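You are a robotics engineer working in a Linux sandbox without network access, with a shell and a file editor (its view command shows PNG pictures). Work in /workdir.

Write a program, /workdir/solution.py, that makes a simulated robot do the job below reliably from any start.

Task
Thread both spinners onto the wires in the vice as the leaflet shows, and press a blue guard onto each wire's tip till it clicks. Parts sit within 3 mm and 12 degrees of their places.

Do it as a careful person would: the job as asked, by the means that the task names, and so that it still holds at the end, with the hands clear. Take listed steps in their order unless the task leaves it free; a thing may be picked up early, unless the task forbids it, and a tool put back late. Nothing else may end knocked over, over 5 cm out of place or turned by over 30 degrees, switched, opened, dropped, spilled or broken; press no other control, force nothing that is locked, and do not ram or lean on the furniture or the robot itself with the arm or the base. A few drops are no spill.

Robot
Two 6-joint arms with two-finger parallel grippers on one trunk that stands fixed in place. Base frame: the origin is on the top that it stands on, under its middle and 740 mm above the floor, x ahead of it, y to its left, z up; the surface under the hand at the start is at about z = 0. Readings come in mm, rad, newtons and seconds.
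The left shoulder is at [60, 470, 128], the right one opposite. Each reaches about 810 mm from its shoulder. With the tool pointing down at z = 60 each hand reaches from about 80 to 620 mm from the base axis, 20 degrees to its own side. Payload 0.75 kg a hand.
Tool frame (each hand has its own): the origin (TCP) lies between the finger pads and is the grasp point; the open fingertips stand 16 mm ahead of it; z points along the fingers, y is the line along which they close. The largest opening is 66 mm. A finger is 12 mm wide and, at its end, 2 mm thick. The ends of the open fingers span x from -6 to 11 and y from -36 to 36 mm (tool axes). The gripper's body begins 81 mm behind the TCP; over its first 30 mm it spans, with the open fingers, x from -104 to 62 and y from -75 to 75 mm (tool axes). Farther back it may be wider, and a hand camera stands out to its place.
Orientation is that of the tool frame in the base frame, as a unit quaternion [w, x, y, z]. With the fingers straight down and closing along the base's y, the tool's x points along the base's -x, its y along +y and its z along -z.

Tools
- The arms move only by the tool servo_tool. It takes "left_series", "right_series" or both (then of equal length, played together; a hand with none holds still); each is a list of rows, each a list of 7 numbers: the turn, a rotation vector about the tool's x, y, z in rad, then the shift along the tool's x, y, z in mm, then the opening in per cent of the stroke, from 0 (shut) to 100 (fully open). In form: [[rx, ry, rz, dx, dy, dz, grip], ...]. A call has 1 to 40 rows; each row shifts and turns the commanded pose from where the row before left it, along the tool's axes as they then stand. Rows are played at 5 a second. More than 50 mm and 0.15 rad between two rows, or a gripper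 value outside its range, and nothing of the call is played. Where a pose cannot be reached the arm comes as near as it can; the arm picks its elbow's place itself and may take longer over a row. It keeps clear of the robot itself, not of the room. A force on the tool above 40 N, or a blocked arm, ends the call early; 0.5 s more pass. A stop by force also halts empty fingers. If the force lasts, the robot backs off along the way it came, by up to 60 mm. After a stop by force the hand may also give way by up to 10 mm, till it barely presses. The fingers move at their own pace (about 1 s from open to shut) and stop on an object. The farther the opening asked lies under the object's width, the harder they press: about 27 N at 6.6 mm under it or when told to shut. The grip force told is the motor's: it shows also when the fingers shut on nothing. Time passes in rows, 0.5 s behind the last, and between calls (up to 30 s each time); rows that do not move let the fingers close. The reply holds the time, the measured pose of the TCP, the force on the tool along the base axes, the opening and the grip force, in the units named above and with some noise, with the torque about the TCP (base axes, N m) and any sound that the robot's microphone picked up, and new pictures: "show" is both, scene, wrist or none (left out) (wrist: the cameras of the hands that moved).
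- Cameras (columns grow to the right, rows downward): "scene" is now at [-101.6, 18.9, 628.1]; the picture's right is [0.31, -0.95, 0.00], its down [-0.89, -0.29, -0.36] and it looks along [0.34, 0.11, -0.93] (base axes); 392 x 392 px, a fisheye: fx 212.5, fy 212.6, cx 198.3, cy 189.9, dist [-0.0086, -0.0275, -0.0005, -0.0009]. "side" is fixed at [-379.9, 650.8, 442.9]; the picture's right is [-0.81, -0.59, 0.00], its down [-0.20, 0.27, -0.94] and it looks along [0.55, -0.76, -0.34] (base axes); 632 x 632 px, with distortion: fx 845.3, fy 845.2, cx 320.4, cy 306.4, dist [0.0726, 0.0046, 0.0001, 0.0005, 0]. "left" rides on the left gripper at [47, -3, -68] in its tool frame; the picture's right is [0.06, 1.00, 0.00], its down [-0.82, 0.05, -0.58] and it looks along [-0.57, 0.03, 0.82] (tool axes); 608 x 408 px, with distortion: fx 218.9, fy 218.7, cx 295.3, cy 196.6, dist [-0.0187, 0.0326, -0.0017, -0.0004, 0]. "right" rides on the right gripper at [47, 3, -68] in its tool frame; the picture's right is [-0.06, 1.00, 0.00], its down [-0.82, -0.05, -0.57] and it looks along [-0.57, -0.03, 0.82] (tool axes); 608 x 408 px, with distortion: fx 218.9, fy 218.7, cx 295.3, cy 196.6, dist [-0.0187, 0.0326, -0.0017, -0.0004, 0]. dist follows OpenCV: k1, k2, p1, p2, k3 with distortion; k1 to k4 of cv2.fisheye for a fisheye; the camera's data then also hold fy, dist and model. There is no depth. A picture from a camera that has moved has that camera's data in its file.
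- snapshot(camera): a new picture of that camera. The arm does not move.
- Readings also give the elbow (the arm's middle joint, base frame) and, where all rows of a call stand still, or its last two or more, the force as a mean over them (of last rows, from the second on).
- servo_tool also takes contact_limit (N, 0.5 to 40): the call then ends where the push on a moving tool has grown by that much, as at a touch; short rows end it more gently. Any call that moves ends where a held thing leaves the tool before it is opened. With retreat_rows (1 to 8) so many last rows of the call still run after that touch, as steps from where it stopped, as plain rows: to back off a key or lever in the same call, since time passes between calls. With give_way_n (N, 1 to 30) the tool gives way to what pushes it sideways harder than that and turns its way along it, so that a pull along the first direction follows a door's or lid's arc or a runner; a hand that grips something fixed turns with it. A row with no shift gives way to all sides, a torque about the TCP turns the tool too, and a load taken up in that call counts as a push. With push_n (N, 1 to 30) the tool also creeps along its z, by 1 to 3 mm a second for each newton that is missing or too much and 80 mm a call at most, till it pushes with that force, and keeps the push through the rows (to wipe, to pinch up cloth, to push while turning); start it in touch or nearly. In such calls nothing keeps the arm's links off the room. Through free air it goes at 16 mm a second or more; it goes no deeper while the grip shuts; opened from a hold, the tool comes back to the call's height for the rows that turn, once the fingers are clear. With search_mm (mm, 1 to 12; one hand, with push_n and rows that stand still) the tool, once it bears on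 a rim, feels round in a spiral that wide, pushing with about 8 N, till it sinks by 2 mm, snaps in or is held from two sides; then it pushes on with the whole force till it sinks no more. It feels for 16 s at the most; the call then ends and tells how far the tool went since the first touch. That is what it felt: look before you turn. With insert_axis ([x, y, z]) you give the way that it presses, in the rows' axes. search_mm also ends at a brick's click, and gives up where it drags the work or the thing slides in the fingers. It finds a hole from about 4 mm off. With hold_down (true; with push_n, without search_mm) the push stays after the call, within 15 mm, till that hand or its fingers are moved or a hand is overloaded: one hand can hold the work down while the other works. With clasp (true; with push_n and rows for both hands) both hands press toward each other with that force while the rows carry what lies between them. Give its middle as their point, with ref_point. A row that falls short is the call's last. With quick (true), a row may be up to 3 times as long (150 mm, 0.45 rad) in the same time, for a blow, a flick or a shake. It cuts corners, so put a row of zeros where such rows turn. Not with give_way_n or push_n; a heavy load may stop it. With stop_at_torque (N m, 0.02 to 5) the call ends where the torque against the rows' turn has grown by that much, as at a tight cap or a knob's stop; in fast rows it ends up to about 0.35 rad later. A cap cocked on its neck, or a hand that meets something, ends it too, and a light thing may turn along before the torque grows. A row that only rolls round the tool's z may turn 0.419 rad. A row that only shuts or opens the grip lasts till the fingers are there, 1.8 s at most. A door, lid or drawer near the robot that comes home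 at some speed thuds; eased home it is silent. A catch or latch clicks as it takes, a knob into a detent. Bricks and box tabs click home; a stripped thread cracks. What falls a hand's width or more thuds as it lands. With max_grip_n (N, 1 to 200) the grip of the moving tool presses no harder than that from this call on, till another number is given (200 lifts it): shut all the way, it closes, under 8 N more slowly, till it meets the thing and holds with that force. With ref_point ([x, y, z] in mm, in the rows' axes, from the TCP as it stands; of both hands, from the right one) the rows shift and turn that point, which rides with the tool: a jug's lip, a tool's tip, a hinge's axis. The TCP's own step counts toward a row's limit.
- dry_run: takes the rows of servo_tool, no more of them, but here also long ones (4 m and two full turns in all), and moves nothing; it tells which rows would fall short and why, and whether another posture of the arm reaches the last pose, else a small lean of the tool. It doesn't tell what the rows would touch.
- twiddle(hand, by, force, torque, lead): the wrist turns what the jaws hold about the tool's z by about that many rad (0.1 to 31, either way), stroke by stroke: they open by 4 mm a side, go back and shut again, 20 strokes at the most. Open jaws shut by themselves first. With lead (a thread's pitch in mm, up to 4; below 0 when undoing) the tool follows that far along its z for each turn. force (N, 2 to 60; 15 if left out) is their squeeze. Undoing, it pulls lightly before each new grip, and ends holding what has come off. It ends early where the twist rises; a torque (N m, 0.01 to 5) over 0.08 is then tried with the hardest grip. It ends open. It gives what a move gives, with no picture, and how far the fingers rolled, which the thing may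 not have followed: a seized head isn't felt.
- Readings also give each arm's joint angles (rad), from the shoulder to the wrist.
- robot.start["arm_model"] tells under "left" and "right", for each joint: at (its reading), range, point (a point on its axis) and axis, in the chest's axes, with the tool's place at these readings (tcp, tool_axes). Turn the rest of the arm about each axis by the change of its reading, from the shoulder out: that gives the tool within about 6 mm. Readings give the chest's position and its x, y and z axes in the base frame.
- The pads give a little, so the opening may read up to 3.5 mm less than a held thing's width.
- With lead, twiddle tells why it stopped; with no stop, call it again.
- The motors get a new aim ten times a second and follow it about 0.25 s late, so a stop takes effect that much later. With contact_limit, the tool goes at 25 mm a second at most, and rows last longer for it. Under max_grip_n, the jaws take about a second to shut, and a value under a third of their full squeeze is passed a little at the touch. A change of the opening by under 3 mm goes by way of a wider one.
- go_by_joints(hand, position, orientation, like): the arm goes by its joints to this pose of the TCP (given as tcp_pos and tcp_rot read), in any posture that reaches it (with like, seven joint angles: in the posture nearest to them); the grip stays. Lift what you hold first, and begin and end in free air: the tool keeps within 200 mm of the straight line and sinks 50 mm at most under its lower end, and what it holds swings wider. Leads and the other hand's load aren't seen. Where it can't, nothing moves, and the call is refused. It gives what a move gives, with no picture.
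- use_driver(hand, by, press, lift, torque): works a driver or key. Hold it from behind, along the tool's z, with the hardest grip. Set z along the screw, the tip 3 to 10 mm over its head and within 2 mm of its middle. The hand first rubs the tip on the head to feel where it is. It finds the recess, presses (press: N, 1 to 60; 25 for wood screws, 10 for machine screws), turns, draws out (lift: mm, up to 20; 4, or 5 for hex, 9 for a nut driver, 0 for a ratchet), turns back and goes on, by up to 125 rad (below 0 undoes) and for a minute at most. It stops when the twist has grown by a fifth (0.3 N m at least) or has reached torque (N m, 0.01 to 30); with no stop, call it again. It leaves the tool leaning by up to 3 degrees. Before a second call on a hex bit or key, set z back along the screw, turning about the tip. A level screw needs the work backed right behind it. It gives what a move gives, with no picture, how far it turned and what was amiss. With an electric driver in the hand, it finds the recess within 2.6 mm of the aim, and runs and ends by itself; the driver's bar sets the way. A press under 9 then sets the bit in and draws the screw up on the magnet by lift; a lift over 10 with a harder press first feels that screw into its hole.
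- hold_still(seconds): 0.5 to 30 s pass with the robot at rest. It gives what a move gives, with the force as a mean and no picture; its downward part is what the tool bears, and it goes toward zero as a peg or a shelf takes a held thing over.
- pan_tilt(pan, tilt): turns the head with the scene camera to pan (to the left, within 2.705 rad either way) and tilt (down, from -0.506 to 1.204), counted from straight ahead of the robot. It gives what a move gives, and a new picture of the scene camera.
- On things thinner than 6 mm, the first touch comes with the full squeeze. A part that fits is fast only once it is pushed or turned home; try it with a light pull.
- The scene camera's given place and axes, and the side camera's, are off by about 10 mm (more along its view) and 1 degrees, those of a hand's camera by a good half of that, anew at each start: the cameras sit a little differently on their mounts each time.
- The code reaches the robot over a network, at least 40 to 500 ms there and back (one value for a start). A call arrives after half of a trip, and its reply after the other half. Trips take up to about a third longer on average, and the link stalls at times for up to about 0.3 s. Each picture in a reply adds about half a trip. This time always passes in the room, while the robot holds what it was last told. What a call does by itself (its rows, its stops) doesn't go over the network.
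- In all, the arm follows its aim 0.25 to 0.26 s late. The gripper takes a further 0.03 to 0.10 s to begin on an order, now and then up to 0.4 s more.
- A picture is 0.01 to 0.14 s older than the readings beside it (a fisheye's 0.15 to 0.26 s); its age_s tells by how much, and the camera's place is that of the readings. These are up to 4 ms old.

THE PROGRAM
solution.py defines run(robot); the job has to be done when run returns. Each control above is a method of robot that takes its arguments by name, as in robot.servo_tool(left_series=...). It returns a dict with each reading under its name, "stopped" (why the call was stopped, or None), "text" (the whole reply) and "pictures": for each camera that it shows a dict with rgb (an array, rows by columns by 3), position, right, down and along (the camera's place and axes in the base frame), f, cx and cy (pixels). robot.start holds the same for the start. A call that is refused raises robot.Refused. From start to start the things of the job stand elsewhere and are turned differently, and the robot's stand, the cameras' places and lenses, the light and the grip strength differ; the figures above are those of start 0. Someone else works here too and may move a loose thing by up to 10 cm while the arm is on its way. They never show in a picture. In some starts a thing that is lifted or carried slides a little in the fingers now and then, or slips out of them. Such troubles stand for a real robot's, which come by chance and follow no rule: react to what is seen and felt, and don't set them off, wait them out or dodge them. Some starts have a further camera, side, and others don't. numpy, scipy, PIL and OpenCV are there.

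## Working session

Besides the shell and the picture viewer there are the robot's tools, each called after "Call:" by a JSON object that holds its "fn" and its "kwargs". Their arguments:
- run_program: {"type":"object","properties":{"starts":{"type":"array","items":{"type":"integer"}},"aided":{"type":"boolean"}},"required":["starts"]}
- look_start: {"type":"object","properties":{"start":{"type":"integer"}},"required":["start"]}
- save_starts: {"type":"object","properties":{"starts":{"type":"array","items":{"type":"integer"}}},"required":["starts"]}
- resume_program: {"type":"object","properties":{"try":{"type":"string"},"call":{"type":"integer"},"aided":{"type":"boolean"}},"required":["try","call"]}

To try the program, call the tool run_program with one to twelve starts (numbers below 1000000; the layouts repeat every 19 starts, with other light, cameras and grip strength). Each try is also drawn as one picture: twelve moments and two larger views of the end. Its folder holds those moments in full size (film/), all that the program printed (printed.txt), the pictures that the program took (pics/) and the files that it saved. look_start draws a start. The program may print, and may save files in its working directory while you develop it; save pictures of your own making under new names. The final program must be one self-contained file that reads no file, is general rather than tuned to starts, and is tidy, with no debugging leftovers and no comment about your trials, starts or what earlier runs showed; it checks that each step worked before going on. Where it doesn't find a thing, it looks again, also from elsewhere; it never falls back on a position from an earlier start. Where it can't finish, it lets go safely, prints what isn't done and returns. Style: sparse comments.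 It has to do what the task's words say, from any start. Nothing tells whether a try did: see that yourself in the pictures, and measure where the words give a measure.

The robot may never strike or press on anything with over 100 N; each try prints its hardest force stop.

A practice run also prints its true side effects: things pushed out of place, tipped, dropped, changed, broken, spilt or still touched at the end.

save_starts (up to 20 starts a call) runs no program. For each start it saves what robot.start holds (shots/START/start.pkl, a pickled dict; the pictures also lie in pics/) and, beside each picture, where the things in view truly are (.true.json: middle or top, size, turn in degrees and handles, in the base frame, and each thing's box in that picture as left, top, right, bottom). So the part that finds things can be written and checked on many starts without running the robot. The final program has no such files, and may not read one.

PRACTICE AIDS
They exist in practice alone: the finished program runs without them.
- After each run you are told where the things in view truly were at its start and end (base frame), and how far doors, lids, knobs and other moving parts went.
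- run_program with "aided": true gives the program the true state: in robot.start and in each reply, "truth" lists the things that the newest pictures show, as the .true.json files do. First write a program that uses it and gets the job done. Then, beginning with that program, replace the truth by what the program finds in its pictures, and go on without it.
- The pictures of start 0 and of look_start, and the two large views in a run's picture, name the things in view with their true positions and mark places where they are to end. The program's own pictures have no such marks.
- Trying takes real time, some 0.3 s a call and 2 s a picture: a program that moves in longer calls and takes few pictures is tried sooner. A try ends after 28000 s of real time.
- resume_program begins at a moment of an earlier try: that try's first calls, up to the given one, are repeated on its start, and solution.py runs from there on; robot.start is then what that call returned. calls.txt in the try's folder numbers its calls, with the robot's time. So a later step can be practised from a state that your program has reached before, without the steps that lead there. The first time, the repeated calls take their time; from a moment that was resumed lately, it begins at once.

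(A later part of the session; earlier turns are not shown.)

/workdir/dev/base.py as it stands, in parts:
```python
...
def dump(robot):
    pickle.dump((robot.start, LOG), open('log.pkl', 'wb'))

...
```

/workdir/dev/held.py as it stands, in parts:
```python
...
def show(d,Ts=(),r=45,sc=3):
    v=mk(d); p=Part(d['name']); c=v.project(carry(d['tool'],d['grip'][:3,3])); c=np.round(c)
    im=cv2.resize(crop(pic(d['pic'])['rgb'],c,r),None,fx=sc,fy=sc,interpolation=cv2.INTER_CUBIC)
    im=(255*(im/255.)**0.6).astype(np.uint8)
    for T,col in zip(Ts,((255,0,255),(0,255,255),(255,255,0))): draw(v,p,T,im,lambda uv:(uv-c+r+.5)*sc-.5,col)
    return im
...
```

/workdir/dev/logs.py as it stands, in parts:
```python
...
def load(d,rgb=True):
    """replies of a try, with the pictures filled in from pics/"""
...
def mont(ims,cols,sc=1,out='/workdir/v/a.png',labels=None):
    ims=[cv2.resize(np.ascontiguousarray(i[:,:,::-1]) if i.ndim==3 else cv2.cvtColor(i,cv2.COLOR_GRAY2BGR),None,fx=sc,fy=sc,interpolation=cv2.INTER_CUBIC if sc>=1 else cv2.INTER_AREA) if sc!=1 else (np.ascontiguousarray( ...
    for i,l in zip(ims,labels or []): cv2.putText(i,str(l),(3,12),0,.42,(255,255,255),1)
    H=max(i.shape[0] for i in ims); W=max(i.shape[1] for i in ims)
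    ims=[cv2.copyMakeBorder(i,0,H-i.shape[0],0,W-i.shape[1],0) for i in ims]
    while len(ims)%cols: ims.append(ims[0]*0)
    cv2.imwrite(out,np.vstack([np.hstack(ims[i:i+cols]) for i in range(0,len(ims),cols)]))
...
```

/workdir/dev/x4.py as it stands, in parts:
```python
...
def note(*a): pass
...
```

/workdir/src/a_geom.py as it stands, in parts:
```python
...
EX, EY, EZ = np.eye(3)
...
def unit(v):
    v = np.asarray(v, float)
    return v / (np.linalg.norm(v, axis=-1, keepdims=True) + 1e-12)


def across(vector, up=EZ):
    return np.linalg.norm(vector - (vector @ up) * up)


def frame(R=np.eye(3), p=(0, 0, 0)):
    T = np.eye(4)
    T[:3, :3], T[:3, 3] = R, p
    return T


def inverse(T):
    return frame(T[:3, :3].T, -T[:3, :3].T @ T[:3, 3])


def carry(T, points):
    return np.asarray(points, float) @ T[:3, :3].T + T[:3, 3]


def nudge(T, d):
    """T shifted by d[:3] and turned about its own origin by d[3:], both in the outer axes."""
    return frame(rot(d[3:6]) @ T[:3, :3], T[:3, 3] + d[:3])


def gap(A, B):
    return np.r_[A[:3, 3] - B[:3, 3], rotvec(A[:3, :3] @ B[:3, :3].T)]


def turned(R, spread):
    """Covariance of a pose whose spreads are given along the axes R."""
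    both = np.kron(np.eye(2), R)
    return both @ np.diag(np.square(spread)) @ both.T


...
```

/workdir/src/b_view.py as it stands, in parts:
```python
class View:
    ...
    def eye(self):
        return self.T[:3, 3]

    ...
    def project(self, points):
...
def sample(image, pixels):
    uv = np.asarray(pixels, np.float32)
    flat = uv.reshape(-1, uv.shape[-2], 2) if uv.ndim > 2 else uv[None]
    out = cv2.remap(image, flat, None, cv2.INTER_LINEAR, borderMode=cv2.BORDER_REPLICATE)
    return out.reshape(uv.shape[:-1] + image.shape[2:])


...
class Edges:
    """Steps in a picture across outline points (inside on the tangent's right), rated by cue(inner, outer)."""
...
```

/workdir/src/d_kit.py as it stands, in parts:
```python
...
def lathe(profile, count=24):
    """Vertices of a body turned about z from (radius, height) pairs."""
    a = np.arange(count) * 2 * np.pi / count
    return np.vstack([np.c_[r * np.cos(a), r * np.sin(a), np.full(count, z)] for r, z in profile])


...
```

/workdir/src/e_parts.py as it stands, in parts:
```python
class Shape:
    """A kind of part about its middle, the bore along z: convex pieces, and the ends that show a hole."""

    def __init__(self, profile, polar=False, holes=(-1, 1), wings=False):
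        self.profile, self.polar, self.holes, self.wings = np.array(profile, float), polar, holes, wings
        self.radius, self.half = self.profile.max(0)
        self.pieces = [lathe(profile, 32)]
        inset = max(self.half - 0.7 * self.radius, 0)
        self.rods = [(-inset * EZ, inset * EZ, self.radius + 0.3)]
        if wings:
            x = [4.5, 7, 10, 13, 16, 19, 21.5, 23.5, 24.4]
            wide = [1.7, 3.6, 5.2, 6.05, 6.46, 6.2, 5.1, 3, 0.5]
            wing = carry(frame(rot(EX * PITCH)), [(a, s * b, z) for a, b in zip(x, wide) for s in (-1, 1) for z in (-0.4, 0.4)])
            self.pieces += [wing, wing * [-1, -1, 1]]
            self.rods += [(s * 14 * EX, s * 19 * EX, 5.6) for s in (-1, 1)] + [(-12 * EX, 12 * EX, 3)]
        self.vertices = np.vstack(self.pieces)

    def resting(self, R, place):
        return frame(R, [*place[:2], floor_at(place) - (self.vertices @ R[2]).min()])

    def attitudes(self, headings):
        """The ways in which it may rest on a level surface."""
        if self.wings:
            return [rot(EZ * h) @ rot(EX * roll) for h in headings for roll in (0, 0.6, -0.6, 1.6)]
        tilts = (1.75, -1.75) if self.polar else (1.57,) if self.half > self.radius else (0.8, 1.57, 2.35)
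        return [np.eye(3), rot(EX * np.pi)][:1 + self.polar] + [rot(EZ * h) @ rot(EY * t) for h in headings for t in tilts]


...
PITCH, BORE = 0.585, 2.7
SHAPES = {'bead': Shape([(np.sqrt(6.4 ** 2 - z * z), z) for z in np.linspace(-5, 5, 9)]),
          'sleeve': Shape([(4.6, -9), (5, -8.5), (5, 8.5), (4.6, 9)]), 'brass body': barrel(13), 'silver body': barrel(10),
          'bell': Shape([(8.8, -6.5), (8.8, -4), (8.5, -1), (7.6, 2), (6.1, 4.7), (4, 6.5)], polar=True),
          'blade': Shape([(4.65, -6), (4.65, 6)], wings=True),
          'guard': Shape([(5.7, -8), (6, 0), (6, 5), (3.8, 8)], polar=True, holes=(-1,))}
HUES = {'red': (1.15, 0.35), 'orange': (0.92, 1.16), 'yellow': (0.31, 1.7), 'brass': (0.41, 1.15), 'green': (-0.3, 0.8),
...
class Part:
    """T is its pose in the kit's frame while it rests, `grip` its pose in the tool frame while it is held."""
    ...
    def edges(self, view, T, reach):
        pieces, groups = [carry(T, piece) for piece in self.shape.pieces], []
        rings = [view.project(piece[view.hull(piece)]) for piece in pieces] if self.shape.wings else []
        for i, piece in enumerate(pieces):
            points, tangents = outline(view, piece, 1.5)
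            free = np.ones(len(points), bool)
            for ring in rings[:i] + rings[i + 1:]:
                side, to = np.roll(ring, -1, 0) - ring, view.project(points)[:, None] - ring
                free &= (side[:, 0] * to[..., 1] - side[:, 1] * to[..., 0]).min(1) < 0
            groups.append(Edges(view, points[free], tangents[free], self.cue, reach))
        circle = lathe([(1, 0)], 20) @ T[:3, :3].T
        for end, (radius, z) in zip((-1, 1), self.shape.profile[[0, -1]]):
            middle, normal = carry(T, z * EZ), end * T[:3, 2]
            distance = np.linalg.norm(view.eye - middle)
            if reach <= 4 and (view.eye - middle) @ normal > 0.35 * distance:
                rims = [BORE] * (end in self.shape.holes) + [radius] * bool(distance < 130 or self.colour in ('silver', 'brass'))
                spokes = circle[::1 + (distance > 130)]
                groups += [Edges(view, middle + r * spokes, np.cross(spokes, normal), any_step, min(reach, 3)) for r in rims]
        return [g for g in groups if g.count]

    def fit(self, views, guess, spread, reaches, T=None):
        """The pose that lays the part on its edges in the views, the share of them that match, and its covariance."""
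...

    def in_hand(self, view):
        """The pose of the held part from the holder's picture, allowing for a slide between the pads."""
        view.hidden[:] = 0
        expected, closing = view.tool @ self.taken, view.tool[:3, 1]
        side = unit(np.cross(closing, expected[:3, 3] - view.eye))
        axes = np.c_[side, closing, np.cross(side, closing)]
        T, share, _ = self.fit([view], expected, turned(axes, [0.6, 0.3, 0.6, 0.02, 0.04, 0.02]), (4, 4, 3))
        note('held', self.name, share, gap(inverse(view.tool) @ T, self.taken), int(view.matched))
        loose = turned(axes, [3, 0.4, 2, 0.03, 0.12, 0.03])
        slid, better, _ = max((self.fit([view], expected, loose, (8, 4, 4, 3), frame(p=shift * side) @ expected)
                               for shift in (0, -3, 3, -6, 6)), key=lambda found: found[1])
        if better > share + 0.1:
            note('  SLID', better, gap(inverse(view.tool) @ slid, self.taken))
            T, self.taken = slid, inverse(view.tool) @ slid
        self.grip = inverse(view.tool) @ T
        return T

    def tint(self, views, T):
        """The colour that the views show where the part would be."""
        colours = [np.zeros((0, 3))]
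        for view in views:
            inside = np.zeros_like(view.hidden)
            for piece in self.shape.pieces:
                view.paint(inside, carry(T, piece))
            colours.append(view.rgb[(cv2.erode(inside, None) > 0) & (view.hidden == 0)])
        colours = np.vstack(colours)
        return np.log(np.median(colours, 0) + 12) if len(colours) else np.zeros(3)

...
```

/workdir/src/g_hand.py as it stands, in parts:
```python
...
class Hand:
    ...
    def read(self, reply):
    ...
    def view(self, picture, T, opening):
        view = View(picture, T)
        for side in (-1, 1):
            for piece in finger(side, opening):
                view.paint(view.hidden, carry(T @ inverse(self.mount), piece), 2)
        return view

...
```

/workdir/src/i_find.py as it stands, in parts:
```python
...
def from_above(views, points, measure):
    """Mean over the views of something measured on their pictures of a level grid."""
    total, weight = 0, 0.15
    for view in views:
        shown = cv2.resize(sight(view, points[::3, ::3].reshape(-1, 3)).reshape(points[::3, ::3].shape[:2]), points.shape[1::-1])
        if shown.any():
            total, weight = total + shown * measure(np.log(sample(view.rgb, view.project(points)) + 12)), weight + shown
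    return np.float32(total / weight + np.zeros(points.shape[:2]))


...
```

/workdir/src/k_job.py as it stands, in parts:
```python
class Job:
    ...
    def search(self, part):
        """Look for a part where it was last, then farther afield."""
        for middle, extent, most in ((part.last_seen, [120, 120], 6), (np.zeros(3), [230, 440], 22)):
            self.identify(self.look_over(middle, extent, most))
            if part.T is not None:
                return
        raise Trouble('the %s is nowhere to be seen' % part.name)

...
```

View /workdir/v/a.png

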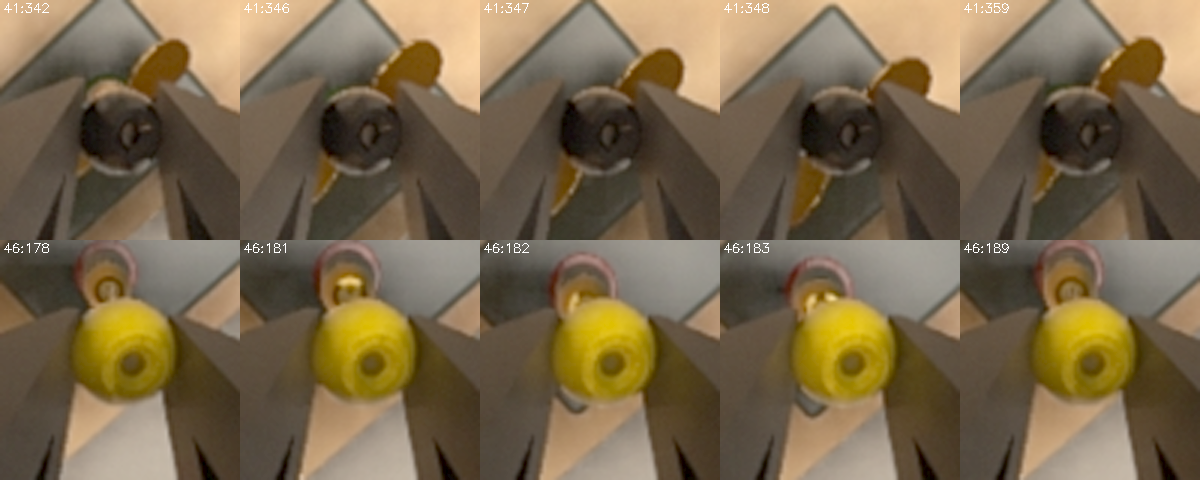

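```bash
cd /workdir; export OMP_NUM_THREADS=1 OPENBLAS_NUM_THREADS=1; python3 - <<'E'
from dev.held import *
import itertools,re
S=pickle.load(open('data/held.pkl','rb'))
E=[]
for (run,name),g in itertools.groupby(S,key=lambda d:(d['run'],d['name'])):
    g=list(g); G0=g[0]['grip']; notes=open('runs/%s/notes.txt'%run).read()
    g=[d for d in g if d['true'] is not None]
    if not g: continue
    e=np.array([carry(inverse(d['tool']),d['true']-[.4,.2,0])-G0[:3,3] for d in g]); hi=[i for i,d in enumerate(g) if (d['tool']@d['grip'])[2,3]>(190 if d['tool'][1,3]>0 else 170)+4]
    sl=[(d['n'],re.search(r'^%d t\d+ +SLID(.*)'%d['n'],notes,re.M)) for d in g]; sl=[(n,m.group(1)) for n,m in sl if m]
    if hi: E.append((name.split()[1],*e[hi].mean(0)))
    if run[:3]=='018' and (sl or hi and np.abs(e[hi]).max()>2.2): print(run[-2:],name,g[0]['n'],'true-prior',e[hi][:3].round(1).tolist(),[g[i]['tilt'] for i in hi[:3]],sl[:2])
for k in ('bead','sleeve','body','bell','blade','guard'):
    a=np.array([e[1:] for e in E if e[0]==k]); print(k,len(a),a.mean(0),a.std(0))
E
```

```text
38 brass blade 297 true-prior [[3.8, -0.6, -4.7], [4.2, -0.9, -4.4]] [1, 0] []
38 blue guard 429 true-prior [[-0.5, -0.2, 2.0], [0.0, 0.1, 2.5], [0.1, -0.1, 1.8]] [1, 2, 2] []
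41 silver body 159 true-prior [[-1.8, -0.5, 0.6], [-1.6, -0.2, -0.2], [-1.8, 0.1, 0.1]] [1, 0, 1] [(167, ' 0.73 [-2.3 -0.1 0.04 0.01 -0.01 0. ]')]
41 black bead 342 true-prior [[0.2, 0.3, 0.4], [-0.3, -0.0, 0.8], [-0.3, 0.2, 1.2]] [23, 23, 23] [(363, ' 0.59 [-0.24 0.04 -1.01 -0.01 0.16 -0. ]')]
41 blue guard 412 true-prior [[-0.7, -0.4, 2.3], [-0.9, -0.2, 1.8], [-0.8, -0.0, 1.5]] [1, 1, 1] []
42 yellow bead 196 true-prior [[-0.7, 0.2, 2.5], [-1.1, 0.1, 1.7], [-0.5, -0.0, 2.8]] [14, 16, 14] []
44 blue guard 412 true-prior [[0.4, 0.3, 0.9], [0.3, -0.6, 1.3], [0.2, -0.1, 1.2]] [1, 9, 9] [(412, ' 0.84 [-1.62 -0.01 0.96 -0. -0.14 -0. ]'), (437, ' 0.42 [-0.04 0.39 -7.15 -0. 0.02 -0. ]')]
46 yellow bead 178 true-prior [[1.1, -0.7, 1.6], [1.0, -0.4, 1.5], [1.3, -0.2, 1.6]] [16, 17, 17] []
47 blue guard 413 true-prior [[2.0, -0.6, 1.6], [2.7, -0.7, 1.2], [2.5, -0.3, 1.8]] [1, 12, 12] [(413, ' 0.75 [-0.41 0.05 3.14 0. 0.2 0. ]'), (442, ' 0.76 [ 0.42 0.04 -4.61 -0.01 -0.33 -0.02]')]
51 silver body 157 true-prior [[0.0, 0.4, 0.8], [-0.2, -0.7, 1.0], [-0.1, -0.3, 0.7]] [0, 1, 0] [(185, ' 0.84 [-0.36 -0.1 0.03 -0.05 -0.23 -0.03]'), (186, ' 0.62 [-0.68 -0.51 0.05 0.06 0.08 0.02]')]
52 silver body 160 true-prior [[0.3, -0.2, 2.1], [0.3, 0.3, 1.8], [0.2, -0.2, 2.4]] [1, 0, 0] []
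52 black bead 367 true-prior [[-1.2, -0.5, -1.5], [-0.8, -0.9, -0.3], [-0.4, -0.4, -0.7]] [1, 2, 2] [(367, ' 0.88 [-0.72 -0.01 -2.21 -0.01 0.03 -0.01]')]
bead 92 [ 0.33 -0.27  0.4 ] [0.49 0.29 0.54]
sleeve 24 [ 0.21 -0.46  0.36] [0.57 0.16 0.62]
body 24 [-0.17 -0.23  0.07] [0.71 0.2  0.67]
bell 12 [ 0.37 -0.16  0.91] [0.43 0.25 0.74]
blade 21 [ 0.38 -0.17  0.35] [0.89 0.25 1.17]
guard 10 [ 0.33 -0.18  0.46] [1.08 0.3  2.05]
```

```bash
cd /workdir; export OMP_NUM_THREADS=1 OPENBLAS_NUM_THREADS=1; python3 - <<'E'
from dev.held import *
S=pickle.load(open('data/held.pkl','rb'))
get=lambda r,n:[d for d in S if d['run'].endswith(r) and d['n']==n][0]
ims=[];lab=[]
for r,n in (('44',412),('47',413),('38',429),('41',412)):
    d=get(r,n); T=d['tool']@d['grip']; Tt=frame(T[:3,:3],d['true']-[.4,.2,0])
    ims+=[show(d,r=30,sc=5)]; lab.append('%s:%d'%(r,n))
for r,n in (('44',412),('47',413),('38',429),('41',412)):
    d=get(r,n); T=d['tool']@d['grip']; Tt=frame(T[:3,:3],d['true']-[.4,.2,0]); im=show(d,[Tt],r=30,sc=5)
    v=mk(d); c=np.round(v.project(T[:3,3]))
    for rr,z in ((3.8,8),(6,5)):
        for x,y in (v.project(carry(Tt,lathe([(rr,z)],60)))-c+30.5)*5-.5: im[int(y),int(x)]=(0,255,0)
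    ims.append(im); lab.append('')
mont(ims,4,labels=lab)
E
grep -A16 'PICK brass blade' runs/018_start38/notes.txt | grep -v -E 'approach|force' | cut -c1-130
```

```text
286 t721 PICK brass blade right lean 8.00 cost 1.63 26.00 3.85 False
288 t737 recheck brass blade 0.78 [-0.02 -0.41 -0.03 -0. -0. -0.01] 128
291 t743 recheck brass blade 0.79 [-0.07 -0.02 -0.14 0. -0.01 0.01] 76
292 t745 down [-2.46 0.46 -8.48] [ 0.62 0.49 0.78 0. 0. -0. ]
294 t747 shut 11.50 12.00 [ 1.11 1.21 1.14 0. 0. -0. ]
296 t750 SET DOWN brass blade [58. 0. 14.75] 0.12
302 t764 PICK brass blade right lean 64.00 cost 3.86 62.80 2.10 True
303 t768 recheck brass blade 0.54 [-0.16 0.32 -0.09 -0.01 0. -0.05] 93
305 t778  rest brass blade [[0.63 84] [0.63 95] [0.63 83] [0.30 58]]
305 t778 inspect brass blade 0.63 [-0.02 0.32 0.2 -0.86 -2.79 -0.01]
305 t778 PICK brass blade right lean 64.00 cost 3.82 62.80 1.69 True
306 t781 recheck brass blade 0.67 [ 0.38 0.22 0.07 -0. 0. 0.01] 60
308 t785 recheck brass blade 0.68 [-0.38 -0.24 -0.04 0.01 0. -0.02] 32
309 t786 down [-0.16 -0.12 -9.71] [ 0.72 -1.19 -0.4 -0.01 -0. 0. ]
311 t789 shut 47.40 48.80 [ 0.85 -0.54 -0.5 -0. -0. 0. ]
314 t799 held brass blade 0.83 [-0.09 -0.07 -0.08 -0.01 0.03 0.01] 87
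319 t810 held brass blade 0.84 [-0.1 -0.08 -0.09 -0.01 0.03 0.02] 81
319 t810 over tip [-0.1 -0.38 5.25]
320 t813 held brass blade 0.84 [-0.09 -0.08 -0.09 -0.01 0.03 0.02] 78
320 t813 entered [ 0.06 -0.36 -5.65]
```

View /workdir/v/a.png

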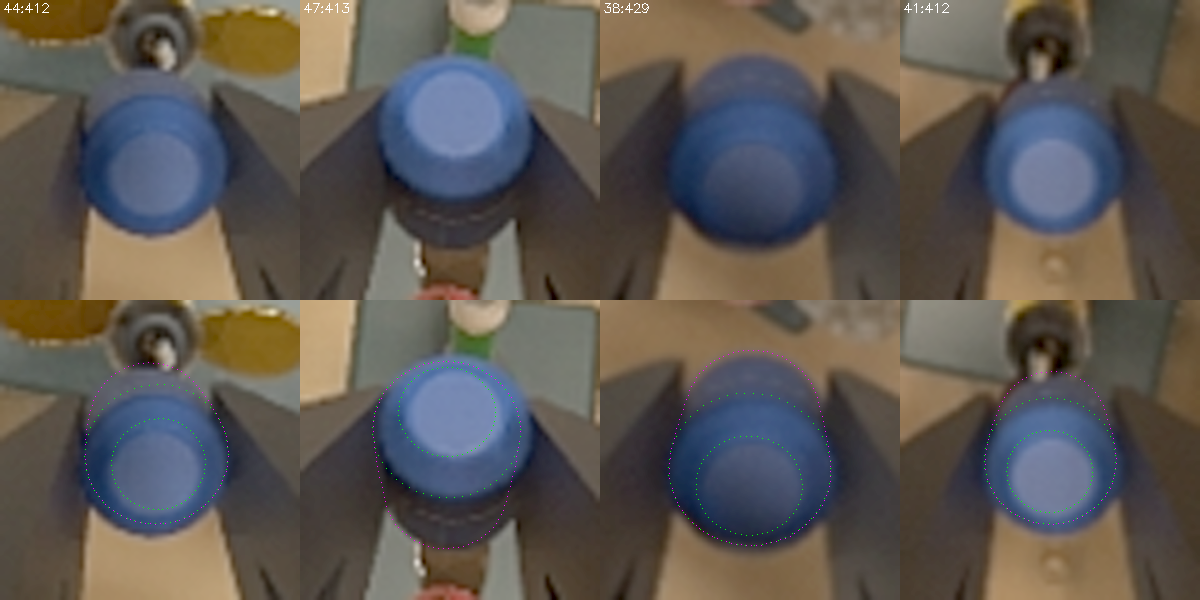

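```bash
cd /workdir; export OMP_NUM_THREADS=1 OPENBLAS_NUM_THREADS=1; cat > dev/ring.py <<'E'
from dev.held import *
S=pickle.load(open('data/held.pkl','rb'))
import itertools
# radial edge strength at several heights, guard seen from above, pose fitted tightly from the truth
acc=[]
for d in S:
    if 'guard' not in d['name'] or d['true'] is None or d['tilt']>2: continue
    v=mk(d); v.hidden[:]=0; p=Part(d['name']); p.grip=d['grip']; T=d['tool']@d['grip']
    if T[2,2]<.998 or np.linalg.norm(d['true']-T[:3,3])>3.5: continue
    T=frame(T[:3,:3],d['true']-[.4,.2,0]); T,sh,_=p.fit([v],T,[.5,.5,.3,.005,.005,.005],(4,3,3))
    if sh<.7: continue
    e=T[:3,:3].T@(v.eye-T[:3,3]); a=np.arctan2(e[1],e[0])+np.linspace(-.7,.7,9); lg=np.log(v.rgb+12)
    R,Z=np.meshgrid(np.arange(2.5,7,.1),[8,5.5,5,4.5,4],indexing='xy')
    f=lambda r:sample(lg,v.project(carry(T,np.stack([r[...,None]*np.cos(a),r[...,None]*np.sin(a),Z[...,None]+0*a],-1))))
    g=np.linalg.norm(f(R+.2)-f(R-.2),axis=-1).mean(-1); r=R[0]
    a=a+np.pi; g2=np.linalg.norm(f(R+.2)-f(R-.2),axis=-1).mean(-1)
    acc.append([r[np.argmax(g[0]*(r<4.5))],r[np.argmax(g2[0]*(r<4.5))]]+[r[np.argmax(g[k]*(r>5.2))] for k in (1,2,3,4)]+[r[np.argmax(g2[k]*(r>5.2))] for k in (1,2,3,4)])
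print(len(acc),np.median(acc,0))
E
python3 -m dev.ring
```

```text
10 [3.8  3.6  6.55 6.5  6.4  6.55 6.2  6.3  6.45 6.55]
```

```bash
cd /workdir; export OMP_NUM_THREADS=1 OPENBLAS_NUM_THREADS=1; python3 - <<'E'
from dev.ed import sub
f='e_parts.py'
sub(f,"""                groups += [Edges(view, middle + r * spokes, np.cross(spokes, normal), any_step, min(reach, 3)) for r in rims]
""","""                rims = [middle + r * spokes for r in rims]
                if self.kind == 'guard' and end > 0 and distance < 130:
                    rims.append(middle - 3.1 * normal + 6 * spokes)
                groups += [Edges(view, rim, np.cross(spokes, normal), any_step, min(reach, 3)) for rim in rims]
""")
sub(f,"(3.8, 8)]","(3.7, 8)]")
s=open('src/'+f).read(); a=s.index("    def in_hand("); b=s.index("    def tint(")
s=s[:a]+'''    def in_hand(self, view, knocked=False):
        """The pose of the held part from the holder's picture; it may have slid, and a bead or a knocked part turned."""
        view.hidden[:] = 0
        expected, closing = view.tool @ self.taken, view.tool[:3, 1]
        side = unit(np.cross(closing, expected[:3, 3] - view.eye))
        axes = np.c_[side, closing, np.cross(side, closing)]

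        def best(spread, reaches, starts):
            return max((self.fit([view], expected, turned(axes, spread), reaches, nudge(expected, np.kron(np.eye(2), axes) @ start))
                        for start in np.array(starts, float)), key=lambda found: found[1])[:2]

        T, share = best([0.6, 0.3, 0.6, 0.02, 0.04, 0.02], (4, 4, 3), [np.zeros(6)])
        note('held', self.name, share, gap(inverse(view.tool) @ T, self.taken), int(view.matched))
        others = [(*best([3, 0.4, 2, 0.02, 0.03, 0.02], (8, 4, 4, 3), [[x, 0, 0, 0, 0, 0] for x in (0, -3, 3, -6, 6)]), P1)]
        if self.kind == 'bead':
            rolls = [[0, 0, 0, a, b, 0] for a in np.linspace(-0.4, 0.4, 5) for b in np.linspace(-0.4, 0.4, 5) if abs(a * b) < 0.1]
            others.append((*best([1.2, 0.3, 0.7, 0.3, 0.3, 0.1], (4, 3, 3), rolls), P2))
        else:
            turns = [[x, 0, 0, 0, b, 0] for x in (0, -2.5, 2.5) for b in (0, -0.2, 0.2, -0.4, 0.4)]
            others.append((*best([2.5, 0.4, 1.5, 0.03, 0.25, 0.03], (4, 4, 3, 3), turns), P3 if knocked else P4))
        moved, better, handicap = max(others, key=lambda other: other[1] - other[2])
        if better - handicap > share:
            note('  SLID', better, handicap, gap(inverse(view.tool) @ moved, self.taken))
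            T, self.taken = moved, inverse(view.tool) @ moved
        self.grip = inverse(view.tool) @ T
        return T

'''+s[b:]
open('src/'+f,'w').write(s)
E
cat > dev/th3.py <<'E'
from dev.held import *
import dev.h, itertools
S=pickle.load(open('data/held.pkl','rb'))
EP=[list(g) for _,g in itertools.groupby(S,key=lambda d:(d['run'],d['name']))]
def one(k):
    """each early view on its own, from the pick-time prior: all hypotheses"""
    g=EP[k]; out=[]
    for d in g[:3]:
        if d['true'] is None or np.linalg.norm(d['grip'][:3,3]-g[0]['grip'][:3,3])>8 or (d['tool']@d['grip'])[2,3]<170: continue
        row=[]
        for P in ((9,9,9,9),(-9,9,9,9),(9,-9,-9,-9)):
            dev.h.P1,dev.h.P2,dev.h.P3,dev.h.P4=P; log=[]; dev.h.note=lambda *a:log.append(a)
            p=Part(d['name']); p.grip=p.taken=g[0]['grip']; T=p.in_hand(mk(d))
            row.append([log[-1][2] if len(log)==1 else log[-1][1],across(T[:3,3]-d['true']+[.4,.2,0]),np.degrees(np.arccos(min(abs(T[2,2]),1)))])
        out.append((d['run'][-2:],d['n'],d['name'],min(d['tilt'],180-d['tilt']),np.array(row)))
    return out
if __name__=='__main__':
    from multiprocessing import Pool
    cv2.setNumThreads(1)
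    R=[r for o in Pool(2).map(one,[k for k in range(len(EP)) if len(sys.argv)<2 or EP[k][0]['name'].split()[1] in sys.argv[1:]]) for r in o]
    pickle.dump(R,open('data/th3.pkl','wb'))
E
time python3 -m dev.th3; cat > dev/th3r.py <<'E'
import pickle,numpy as np
np.set_printoptions(precision=2,suppress=True,linewidth=170)
R=pickle.load(open('/workdir/data/th3.pkl','rb'))
for kind in ('bead','sleeve','body','bell','blade','guard'):
    r=[x for x in R if x[2].endswith(kind)]
    if not r: continue
    A=np.array([x[4] for x in r]); t=np.array([x[3] for x in r]); terr=np.abs(A[:,:,2]-t[:,None])
    print(kind,len(r),'lat',A[:,:,1].mean(0),'tilt',terr.mean(0),'tilt>6',(terr>6).mean(0))
    for h in (1,2):
        gain=A[:,h,0]-A[:,0,0]
        for th in (0.03,0.06,.1,.15):
            u=gain>th; e=np.where(u,terr[:,h],terr[:,0]); l=np.where(u,A[:,h,1],A[:,0,1]); print('   h%d>%.2f n%d lat %.2f/%d tilt %.1f/%d'%(h,th,u.sum(),l.mean(),(l>1.6).sum(),e.mean(),(e>7).sum()),end='')
        print()
for x in R:
    if x[2].endswith('bead') and (x[3]>7 or x[4][2,2]>8): print(x[:4],x[4][0,0].round(2),x[4][2].round(2))
E
python3 dev/th3r.py
```

```text
bead 276 lat [0.75 0.74 0.74] tilt [2.19 2.21 3.11] tilt>6 [0.08 0.09 0.12]
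   h1>0.03 n25 lat 0.74/2 tilt 2.2/23   h1>0.06 n6 lat 0.74/2 tilt 2.2/23   h1>0.10 n4 lat 0.74/2 tilt 2.2/23   h1>0.15 n4 lat 0.74/2 tilt 2.2/23
   h2>0.03 n59 lat 0.74/2 tilt 1.9/15   h2>0.06 n32 lat 0.74/2 tilt 1.6/12   h2>0.10 n19 lat 0.74/2 tilt 1.7/14   h2>0.15 n7 lat 0.74/2 tilt 2.1/19
sleeve 72 lat [0.71 1.   0.86] tilt [0.73 0.66 1.87] tilt>6 [0.   0.   0.11]
   h1>0.03 n3 lat 0.73/2 tilt 0.7/0   h1>0.06 n0 lat 0.71/2 tilt 0.7/0   h1>0.10 n0 lat 0.71/2 tilt 0.7/0   h1>0.15 n0 lat 0.71/2 tilt 0.7/0
   h2>0.03 n13 lat 0.77/1 tilt 1.3/4   h2>0.06 n3 lat 0.73/2 tilt 0.9/1   h2>0.10 n0 lat 0.71/2 tilt 0.7/0   h2>0.15 n0 lat 0.71/2 tilt 0.7/0
body 72 lat [0.59 0.73 0.7 ] tilt [0.88 0.59 0.59] tilt>6 [0.01 0.   0.  ]
   h1>0.03 n16 lat 0.64/1 tilt 0.6/0   h1>0.06 n7 lat 0.60/1 tilt 0.6/0   h1>0.10 n5 lat 0.59/1 tilt 0.6/0   h1>0.15 n5 lat 0.59/1 tilt 0.6/0
   h2>0.03 n17 lat 0.64/3 tilt 0.6/0   h2>0.06 n6 lat 0.58/1 tilt 0.6/0   h2>0.10 n5 lat 0.58/1 tilt 0.6/0   h2>0.15 n5 lat 0.58/1 tilt 0.6/0
bell 36 lat [0.67 1.07 0.88] tilt [1.56 1.36 1.56] tilt>6 [0. 0. 0.]
   h1>0.03 n6 lat 0.85/4 tilt 1.5/0   h1>0.06 n1 lat 0.67/1 tilt 1.5/0   h1>0.10 n0 lat 0.67/1 tilt 1.6/0   h1>0.15 n0 lat 0.67/1 tilt 1.6/0
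   h2>0.03 n12 lat 0.81/2 tilt 1.5/0   h2>0.06 n4 lat 0.73/1 tilt 1.5/0   h2>0.10 n0 lat 0.67/1 tilt 1.6/0   h2>0.15 n0 lat 0.67/1 tilt 1.6/0
blade 62 lat [0.69 0.7  0.74] tilt [3.4  3.38 3.37] tilt>6 [0.03 0.03 0.03]
   h1>0.03 n1 lat 0.66/1 tilt 3.4/2   h1>0.06 n0 lat 0.69/2 tilt 3.4/2   h1>0.10 n0 lat 0.69/2 tilt 3.4/2   h1>0.15 n0 lat 0.69/2 tilt 3.4/2
   h2>0.03 n2 lat 0.73/1 tilt 3.4/2   h2>0.06 n0 lat 0.69/2 tilt 3.4/2   h2>0.10 n0 lat 0.69/2 tilt 3.4/2   h2>0.15 n0 lat 0.69/2 tilt 3.4/2
guard 21 lat [0.48 0.52 0.92] tilt [1.15 0.79 4.93] tilt>6 [0.   0.   0.43]
   h1>0.03 n4 lat 0.56/0 tilt 1.0/0   h1>0.06 n2 lat 0.51/0 tilt 1.1/0   h1>0.10 n0 lat 0.48/0 tilt 1.2/0   h1>0.15 n0 lat 0.48/0 tilt 1.2/0
   h2>0.03 n9 lat 0.76/1 tilt 3.6/5   h2>0.06 n7 lat 0.68/1 tilt 2.9/4   h2>0.10 n0 lat 0.48/0 tilt 1.2/0   h2>0.15 n0 lat 0.48/0 tilt 1.2/0
('t1', 110, 'white bead', 3) 0.71 [ 0.69  0.48 27.85]
('t1', 113, 'white bead', 3) 0.71 [ 0.68  0.6  25.16]
('t1', 237, 'yellow bead', 1) 0.66 [ 0.66  1.07 25.57]
('t1', 245, 'yellow bead', 1) 0.66 [ 0.63  0.91 11.96]
('t1', 247, 'yellow bead', 2) 0.71 [ 0.69  0.88 12.32]
('t2', 88, 'black bead', 1) 0.48 [ 0.53  1.06 20.9 ]
('t2', 91, 'black bead', 2) 0.54 [ 0.6   0.96 20.96]
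('t2', 92, 'black bead', 2) 0.52 [ 0.58  1.   31.94]
('t2', 259, 'red bead', 1) 0.52 [ 0.53  0.67 20.45]
('t5', 230, 'yellow bead', 2) 0.48 [ 0.52  0.5  41.71]
('t5', 236, 'yellow bead', 3) 0.42 [ 0.49  0.3  16.36]
('t5', 242, 'yellow bead', 7) 0.54 [ 0.58  0.28 17.89]
('t5', 345, 'red bead', 0) 0.66 [ 0.68  0.55 21.38]
('t5', 449, 'red bead', 1) 0.43 [ 0.5   0.71 23.72]
('t5', 457, 'red bead', 2) 0.41 [ 0.5   0.63 19.05]
('t5', 458, 'red bead', 2) 0.39 [ 0.46  0.86 20.91]
('38', 117, 'white bead', 4) 0.59 [ 0.64  0.32 23.02]
('38', 118, 'white bead', 4) 0.68 [ 0.66  0.72 15.2 ]
('38', 253, 'yellow bead', 2) 0.68 [ 0.66  0.26 10.25]
('38', 256, 'yellow bead', 1) 0.64 [0.65 1.13 8.04]
('38', 257, 'yellow bead', 1) 0.65 [ 0.65  0.9  14.52]
('41', 92, 'black bead', 15) 0.6 [ 0.64  0.34 32.43]
('41', 97, 'black bead', 15) 0.67 [ 0.7   0.59 18.28]
('41', 98, 'black bead', 15) 0.53 [ 0.68  0.19 13.73]
('41', 206, 'orange bead', 12) 0.53 [ 0.58  0.89 21.56]
('41', 211, 'orange bead', 9) 0.45 [ 0.56  0.91 20.25]
('41', 212, 'orange bead', 9) 0.47 [ 0.59  0.81 18.8 ]
('41', 254, 'yellow bead', 24) 0.45 [ 0.51  0.76 36.43]
('41', 257, 'yellow bead', 23) 0.46 [ 0.51  1.21 27.99]
('41', 258, 'yellow bead', 23) 0.48 [ 0.54  1.03 25.69]
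('41', 274, 'red bead', 1) 0.69 [ 0.68  0.91 24.08]
('41', 277, 'red bead', 1) 0.66 [ 0.63  1.01 24.7 ]
('41', 342, 'black bead', 23) 0.53 [ 0.64  1.   29.22]
('41', 346, 'black bead', 23) 0.54 [ 0.67  0.04 20.48]
('41', 347, 'black bead', 23) 0.48 [ 0.64  0.26 17.19]
('42', 101, 'black bead', 8) 0.56 [0.68 0.64 6.98]
('42', 196, 'yellow bead', 14) 0.46 [0.61 0.36 9.23]
('42', 200, 'yellow bead', 16) 0.59 [ 0.68  0.45 17.09]
('42', 204, 'yellow bead', 14) 0.44 [0.6  0.73 9.82]
('42', 290, 'red bead', 25) 0.47 [ 0.54  0.77 30.63]
('42', 291, 'red bead', 25) 0.47 [ 0.53  0.74 26.26]
('44', 117, 'white bead', 1) 0.76 [ 0.7   0.89 22.07]
('44', 125, 'white bead', 1) 0.78 [ 0.72  0.84 23.15]
('44', 127, 'white bead', 1) 0.78 [ 0.73  0.84 22.46]
('44', 395, 'red bead', 2) 0.64 [ 0.64  0.99 24.91]
('46', 178, 'yellow bead', 16) 0.59 [ 0.71  1.08 17.95]
('46', 181, 'yellow bead', 17) 0.6 [ 0.71  0.75 18.52]
('46', 182, 'yellow bead', 17) 0.54 [ 0.66  0.97 18.76]
('51', 303, 'red bead', 13) 0.53 [ 0.64  0.43 12.45]
('51', 307, 'red bead', 13) 0.51 [ 0.62  0.31 13.84]
('51', 308, 'red bead', 13) 0.54 [ 0.62  0.31 13.86]
('52', 117, 'white bead', 18) 0.57 [ 0.65  0.53 21.16]
('52', 118, 'white bead', 17) 0.58 [ 0.67  0.43 18.73]
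real	6m2.795s
user	11m40.577s
sys	0m5.075s
```

```bash
cd /workdir; export OMP_NUM_THREADS=1 OPENBLAS_NUM_THREADS=1; python3 - <<'E'
from dev.held import *
S=pickle.load(open('data/held.pkl','rb'))
get=lambda r,n:[d for d in S if d['run'].endswith(r) and d['n']==n][0]
ims=[];lab=[]
for r,n in (('t1',110),('t1',237),('t2',88),('t2',259),('t5',230),('t5',449),('38',117),('41',274),('44',117),('47',111),('41',92),('41',206),('41',254),('41',342),('42',196),('42',290),('51',303),('52',117)):
    d=get(r,n); ims+=[show(d,r=20,sc=5)]; lab.append('%s:%d t%d'%(r,n,d['tilt']))
mont(ims,6,labels=lab)
E
```

```text
(no output)
```

View /workdir/v/a.png

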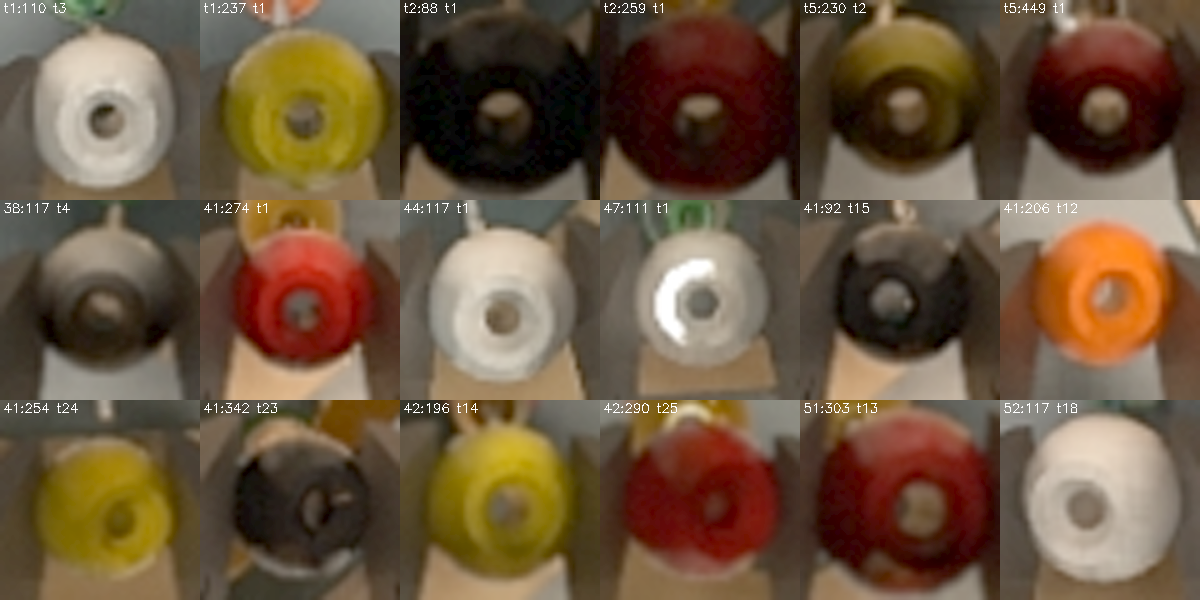

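```bash
cd /workdir; export OMP_NUM_THREADS=1 OPENBLAS_NUM_THREADS=1; cat > dev/ring.py <<'E'
from dev.held import *
import collections
S=pickle.load(open('data/held.pkl','rb'))
acc=collections.defaultdict(list); rs=np.arange(1.1,3.3,.1); zs=np.arange(0,4.1,.5)
for d in S[::2]:
    if d['true'] is None or min(d['tilt'],180-d['tilt'])>2 or 'guard' in d['name']: continue
    v=mk(d); v.hidden[:]=0; p=Part(d['name']); p.grip=d['grip']; T=d['tool']@d['grip']
    if T[2,2]<.999 or np.linalg.norm(d['true']-T[:3,3])>2 or T[2,3]<195: continue
    T,sh,_=p.fit([v],T,[.5,.5,.3,.005,.005,.005],(4,3,3))
    a=np.arange(24)*np.pi/12; lg=np.log(v.rgb+12); R,Z=np.meshgrid(rs,p.shape.half-zs)
    f=lambda r:sample(lg,v.project(carry(T,np.stack([r[...,None]*np.cos(a),r[...,None]*np.sin(a),Z[...,None]+0*a],-1))))
    g=np.linalg.norm(f(R+.25)-f(R-.25),axis=-1); g=np.sqrt(g).mean(-1); acc[p.kind].append(g/g.mean())
for k,g in acc.items():
    m=np.mean(g,0); print(k,len(g),[(zs[i],round(rs[j],1),round(m[i,j],2)) for i,j in enumerate(m.argmax(1).tolist())].__repr__().replace('np.float64','').replace('np.float32','').replace('(','').replace(')',''))
E
python3 -m dev.ring
```

```text
sleeve 20 [0.0, 2.6, 1.4, 0.5, 2.6, 1.32, 1.0, 2.6, 1.22, 1.5, 2.6, 1.15, 2.0, 2.6, 1.11, 2.5, 2.4, 1.12, 3.0, 2.2, 1.13, 3.5, 2.2, 1.12, 4.0, 2.1, 1.07]
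bead 58 [0.0, 1.8, 1.18, 0.5, 1.7, 1.23, 1.0, 1.7, 1.26, 1.5, 1.7, 1.28, 2.0, 1.7, 1.27, 2.5, 1.7, 1.25, 3.0, 1.6, 1.22, 3.5, 1.6, 1.18, 4.0, 1.5, 1.15]
body 20 [0.0, 2.8, 1.57, 0.5, 2.8, 1.46, 1.0, 2.7, 1.34, 1.5, 2.6, 1.25, 2.0, 2.4, 1.2, 2.5, 2.3, 1.17, 3.0, 2.1, 1.14, 3.5, 2.1, 1.11, 4.0, 3.2, 1.09]
blade 13 [0.0, 2.7, 1.46, 0.5, 2.7, 1.43, 1.0, 2.7, 1.25, 1.5, 2.3, 1.11, 2.0, 2.2, 1.1, 2.5, 2.4, 1.09, 3.0, 2.7, 1.07, 3.5, 3.2, 1.02, 4.0, 2.0, 0.99]
bell 9 [0.0, 2.7, 1.19, 0.5, 2.7, 1.12, 1.0, 2.5, 1.07, 1.5, 2.4, 1.03, 2.0, 1.9, 1.06, 2.5, 1.9, 1.14, 3.0, 1.9, 1.16, 3.5, 1.8, 1.14, 4.0, 1.8, 1.11]
```

```bash
cd /workdir; export OMP_NUM_THREADS=1 OPENBLAS_NUM_THREADS=1; python3 - <<'E'
from dev.ed import sub
f='e_parts.py'
s=open('src/'+f).read(); a=s.index("        circle = lathe([(1, 0)], 20)"); b=s.index("        return [g for g in groups if g.count]")
s=s[:a]+'''        distance = np.linalg.norm(view.eye - T[:3, 3])
        close, circle = distance < 135, lathe([(1, 0)], 20 if distance < 135 else 10) @ T[:3, :3].T
        for end, face in zip((-1, 1), self.shape.profile[[0, -1]]):
            normal = end * T[:3, 2]
            facing = unit(view.eye - carry(T, face[1] * EZ)) @ normal
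            rims = [(BORE, face[1])] * (end in self.shape.holes) + [face] * bool(close or self.colour in ('silver', 'brass'))
            rims += [(r, z) for r, z in self.shape.creases if z * end > 0 and facing > 0.75 and distance < 170]
            if reach <= 4 and facing > 0.35:
                groups += [Edges(view, carry(T, z * EZ) + r * circle, np.cross(circle, normal), any_step, min(reach, 3))
                           for r, z in rims]
'''+s[b:]
open('src/'+f,'w').write(s)
sub(f,'''convex pieces, and the ends that show a hole."""

    def __init__(self, profile, polar=False, holes=(-1, 1), wings=False):
        self.profile, self.polar, self.holes, self.wings = np.array(profile, float), polar, holes, wings
''','''convex pieces, the ends that show a hole, and other rings."""

    def __init__(self, profile, polar=False, holes=(-1, 1), creases=(), wings=False):
        self.profile, self.polar, self.holes, self.creases, self.wings = np.array(profile, float), polar, holes, creases, wings
''')
sub(f,"np.linspace(-5, 5, 9)]),\n          'sleeve'","np.linspace(-5, 5, 9)], creases=[(1.7, -3.5), (1.7, 3.5)]),\n          'sleeve'")
sub(f,"polar=True, holes=(-1,))}","polar=True, holes=(-1,), creases=[(6, 4.9)])}")
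sub(f,"""            rolls = [[0, 0, 0, a, b, 0] for a in np.linspace(-0.4, 0.4, 5) for b in np.linspace(-0.4, 0.4, 5) if abs(a * b) < 0.1]
            others.append((*best([1.2, 0.3, 0.7, 0.3, 0.3, 0.1], (4, 3, 3), rolls), P2))
""","""            rolls = [[0, 0, 0, a, b, 0] for a in np.linspace(-0.45, 0.45, 7) for b in (0, -0.3, 0.3)[:1 + 2 * knocked]]
            others.append((*best([1, 0.3, 0.7, 0.3, 0.25 if knocked else 0.04, 0.1], (4, 3, 3), rolls), P2))
""")
E
time python3 -m dev.th3 bead; python3 dev/th3r.py
```

```text
bead 276 lat [0.74 0.74 0.74] tilt [2.23 2.21 1.01] tilt>6 [0.09 0.09 0.01]
   h1>0.03 n17 lat 0.74/2 tilt 2.2/25   h1>0.06 n7 lat 0.74/2 tilt 2.2/25   h1>0.10 n4 lat 0.74/2 tilt 2.2/25   h1>0.15 n3 lat 0.74/2 tilt 2.2/25
   h2>0.03 n35 lat 0.74/2 tilt 1.1/4   h2>0.06 n28 lat 0.74/2 tilt 1.2/5   h2>0.10 n19 lat 0.74/3 tilt 1.4/10   h2>0.15 n14 lat 0.74/3 tilt 1.7/15
('41', 92, 'black bead', 15) 0.57 [ 0.67  0.32 14.92]
('41', 97, 'black bead', 15) 0.66 [ 0.76  0.53 14.66]
('41', 98, 'black bead', 15) 0.53 [ 0.69  0.19 13.8 ]
('41', 206, 'orange bead', 12) 0.56 [0.65 0.83 9.78]
('41', 211, 'orange bead', 9) 0.56 [0.61 0.89 8.67]
('41', 212, 'orange bead', 9) 0.57 [0.65 0.77 7.56]
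('41', 254, 'yellow bead', 24) 0.41 [ 0.6   0.87 23.82]
('41', 257, 'yellow bead', 23) 0.42 [ 0.59  1.19 25.17]
('41', 258, 'yellow bead', 23) 0.44 [ 0.6   1.   24.35]
('41', 342, 'black bead', 23) 0.52 [ 0.62  0.87 28.45]
('41', 346, 'black bead', 23) 0.58 [ 0.6   0.47 27.  ]
('41', 347, 'black bead', 23) 0.5 [ 0.57  1.02 26.25]
('42', 101, 'black bead', 8) 0.64 [0.71 0.64 7.29]
('42', 196, 'yellow bead', 14) 0.47 [0.56 0.23 8.23]
('42', 200, 'yellow bead', 16) 0.51 [ 0.68  0.47 15.91]
('42', 204, 'yellow bead', 14) 0.47 [0.57 0.64 8.34]
('42', 290, 'red bead', 25) 0.42 [ 0.55  0.95 28.12]
('42', 291, 'red bead', 25) 0.4 [ 0.52  0.68 26.74]
('46', 178, 'yellow bead', 16) 0.54 [ 0.71  1.1  17.25]
('46', 181, 'yellow bead', 17) 0.55 [ 0.72  0.8  17.06]
('46', 182, 'yellow bead', 17) 0.51 [ 0.65  1.06 16.91]
('51', 303, 'red bead', 13) 0.51 [ 0.68  0.43 13.14]
('51', 307, 'red bead', 13) 0.48 [ 0.67  0.28 13.63]
('51', 308, 'red bead', 13) 0.49 [ 0.66  0.32 14.66]
('52', 117, 'white bead', 18) 0.51 [ 0.7   0.52 19.47]
('52', 118, 'white bead', 17) 0.51 [ 0.71  0.41 18.77]
('52', 367, 'black bead', 1) 0.43 [ 0.52  0.83 13.72]
('52', 374, 'black bead', 2) 0.46 [ 0.67  1.04 16.33]
('52', 375, 'black bead', 2) 0.41 [ 0.64  0.91 19.31]
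real	2m43.111s
user	5m3.647s
sys	0m4.068s
```

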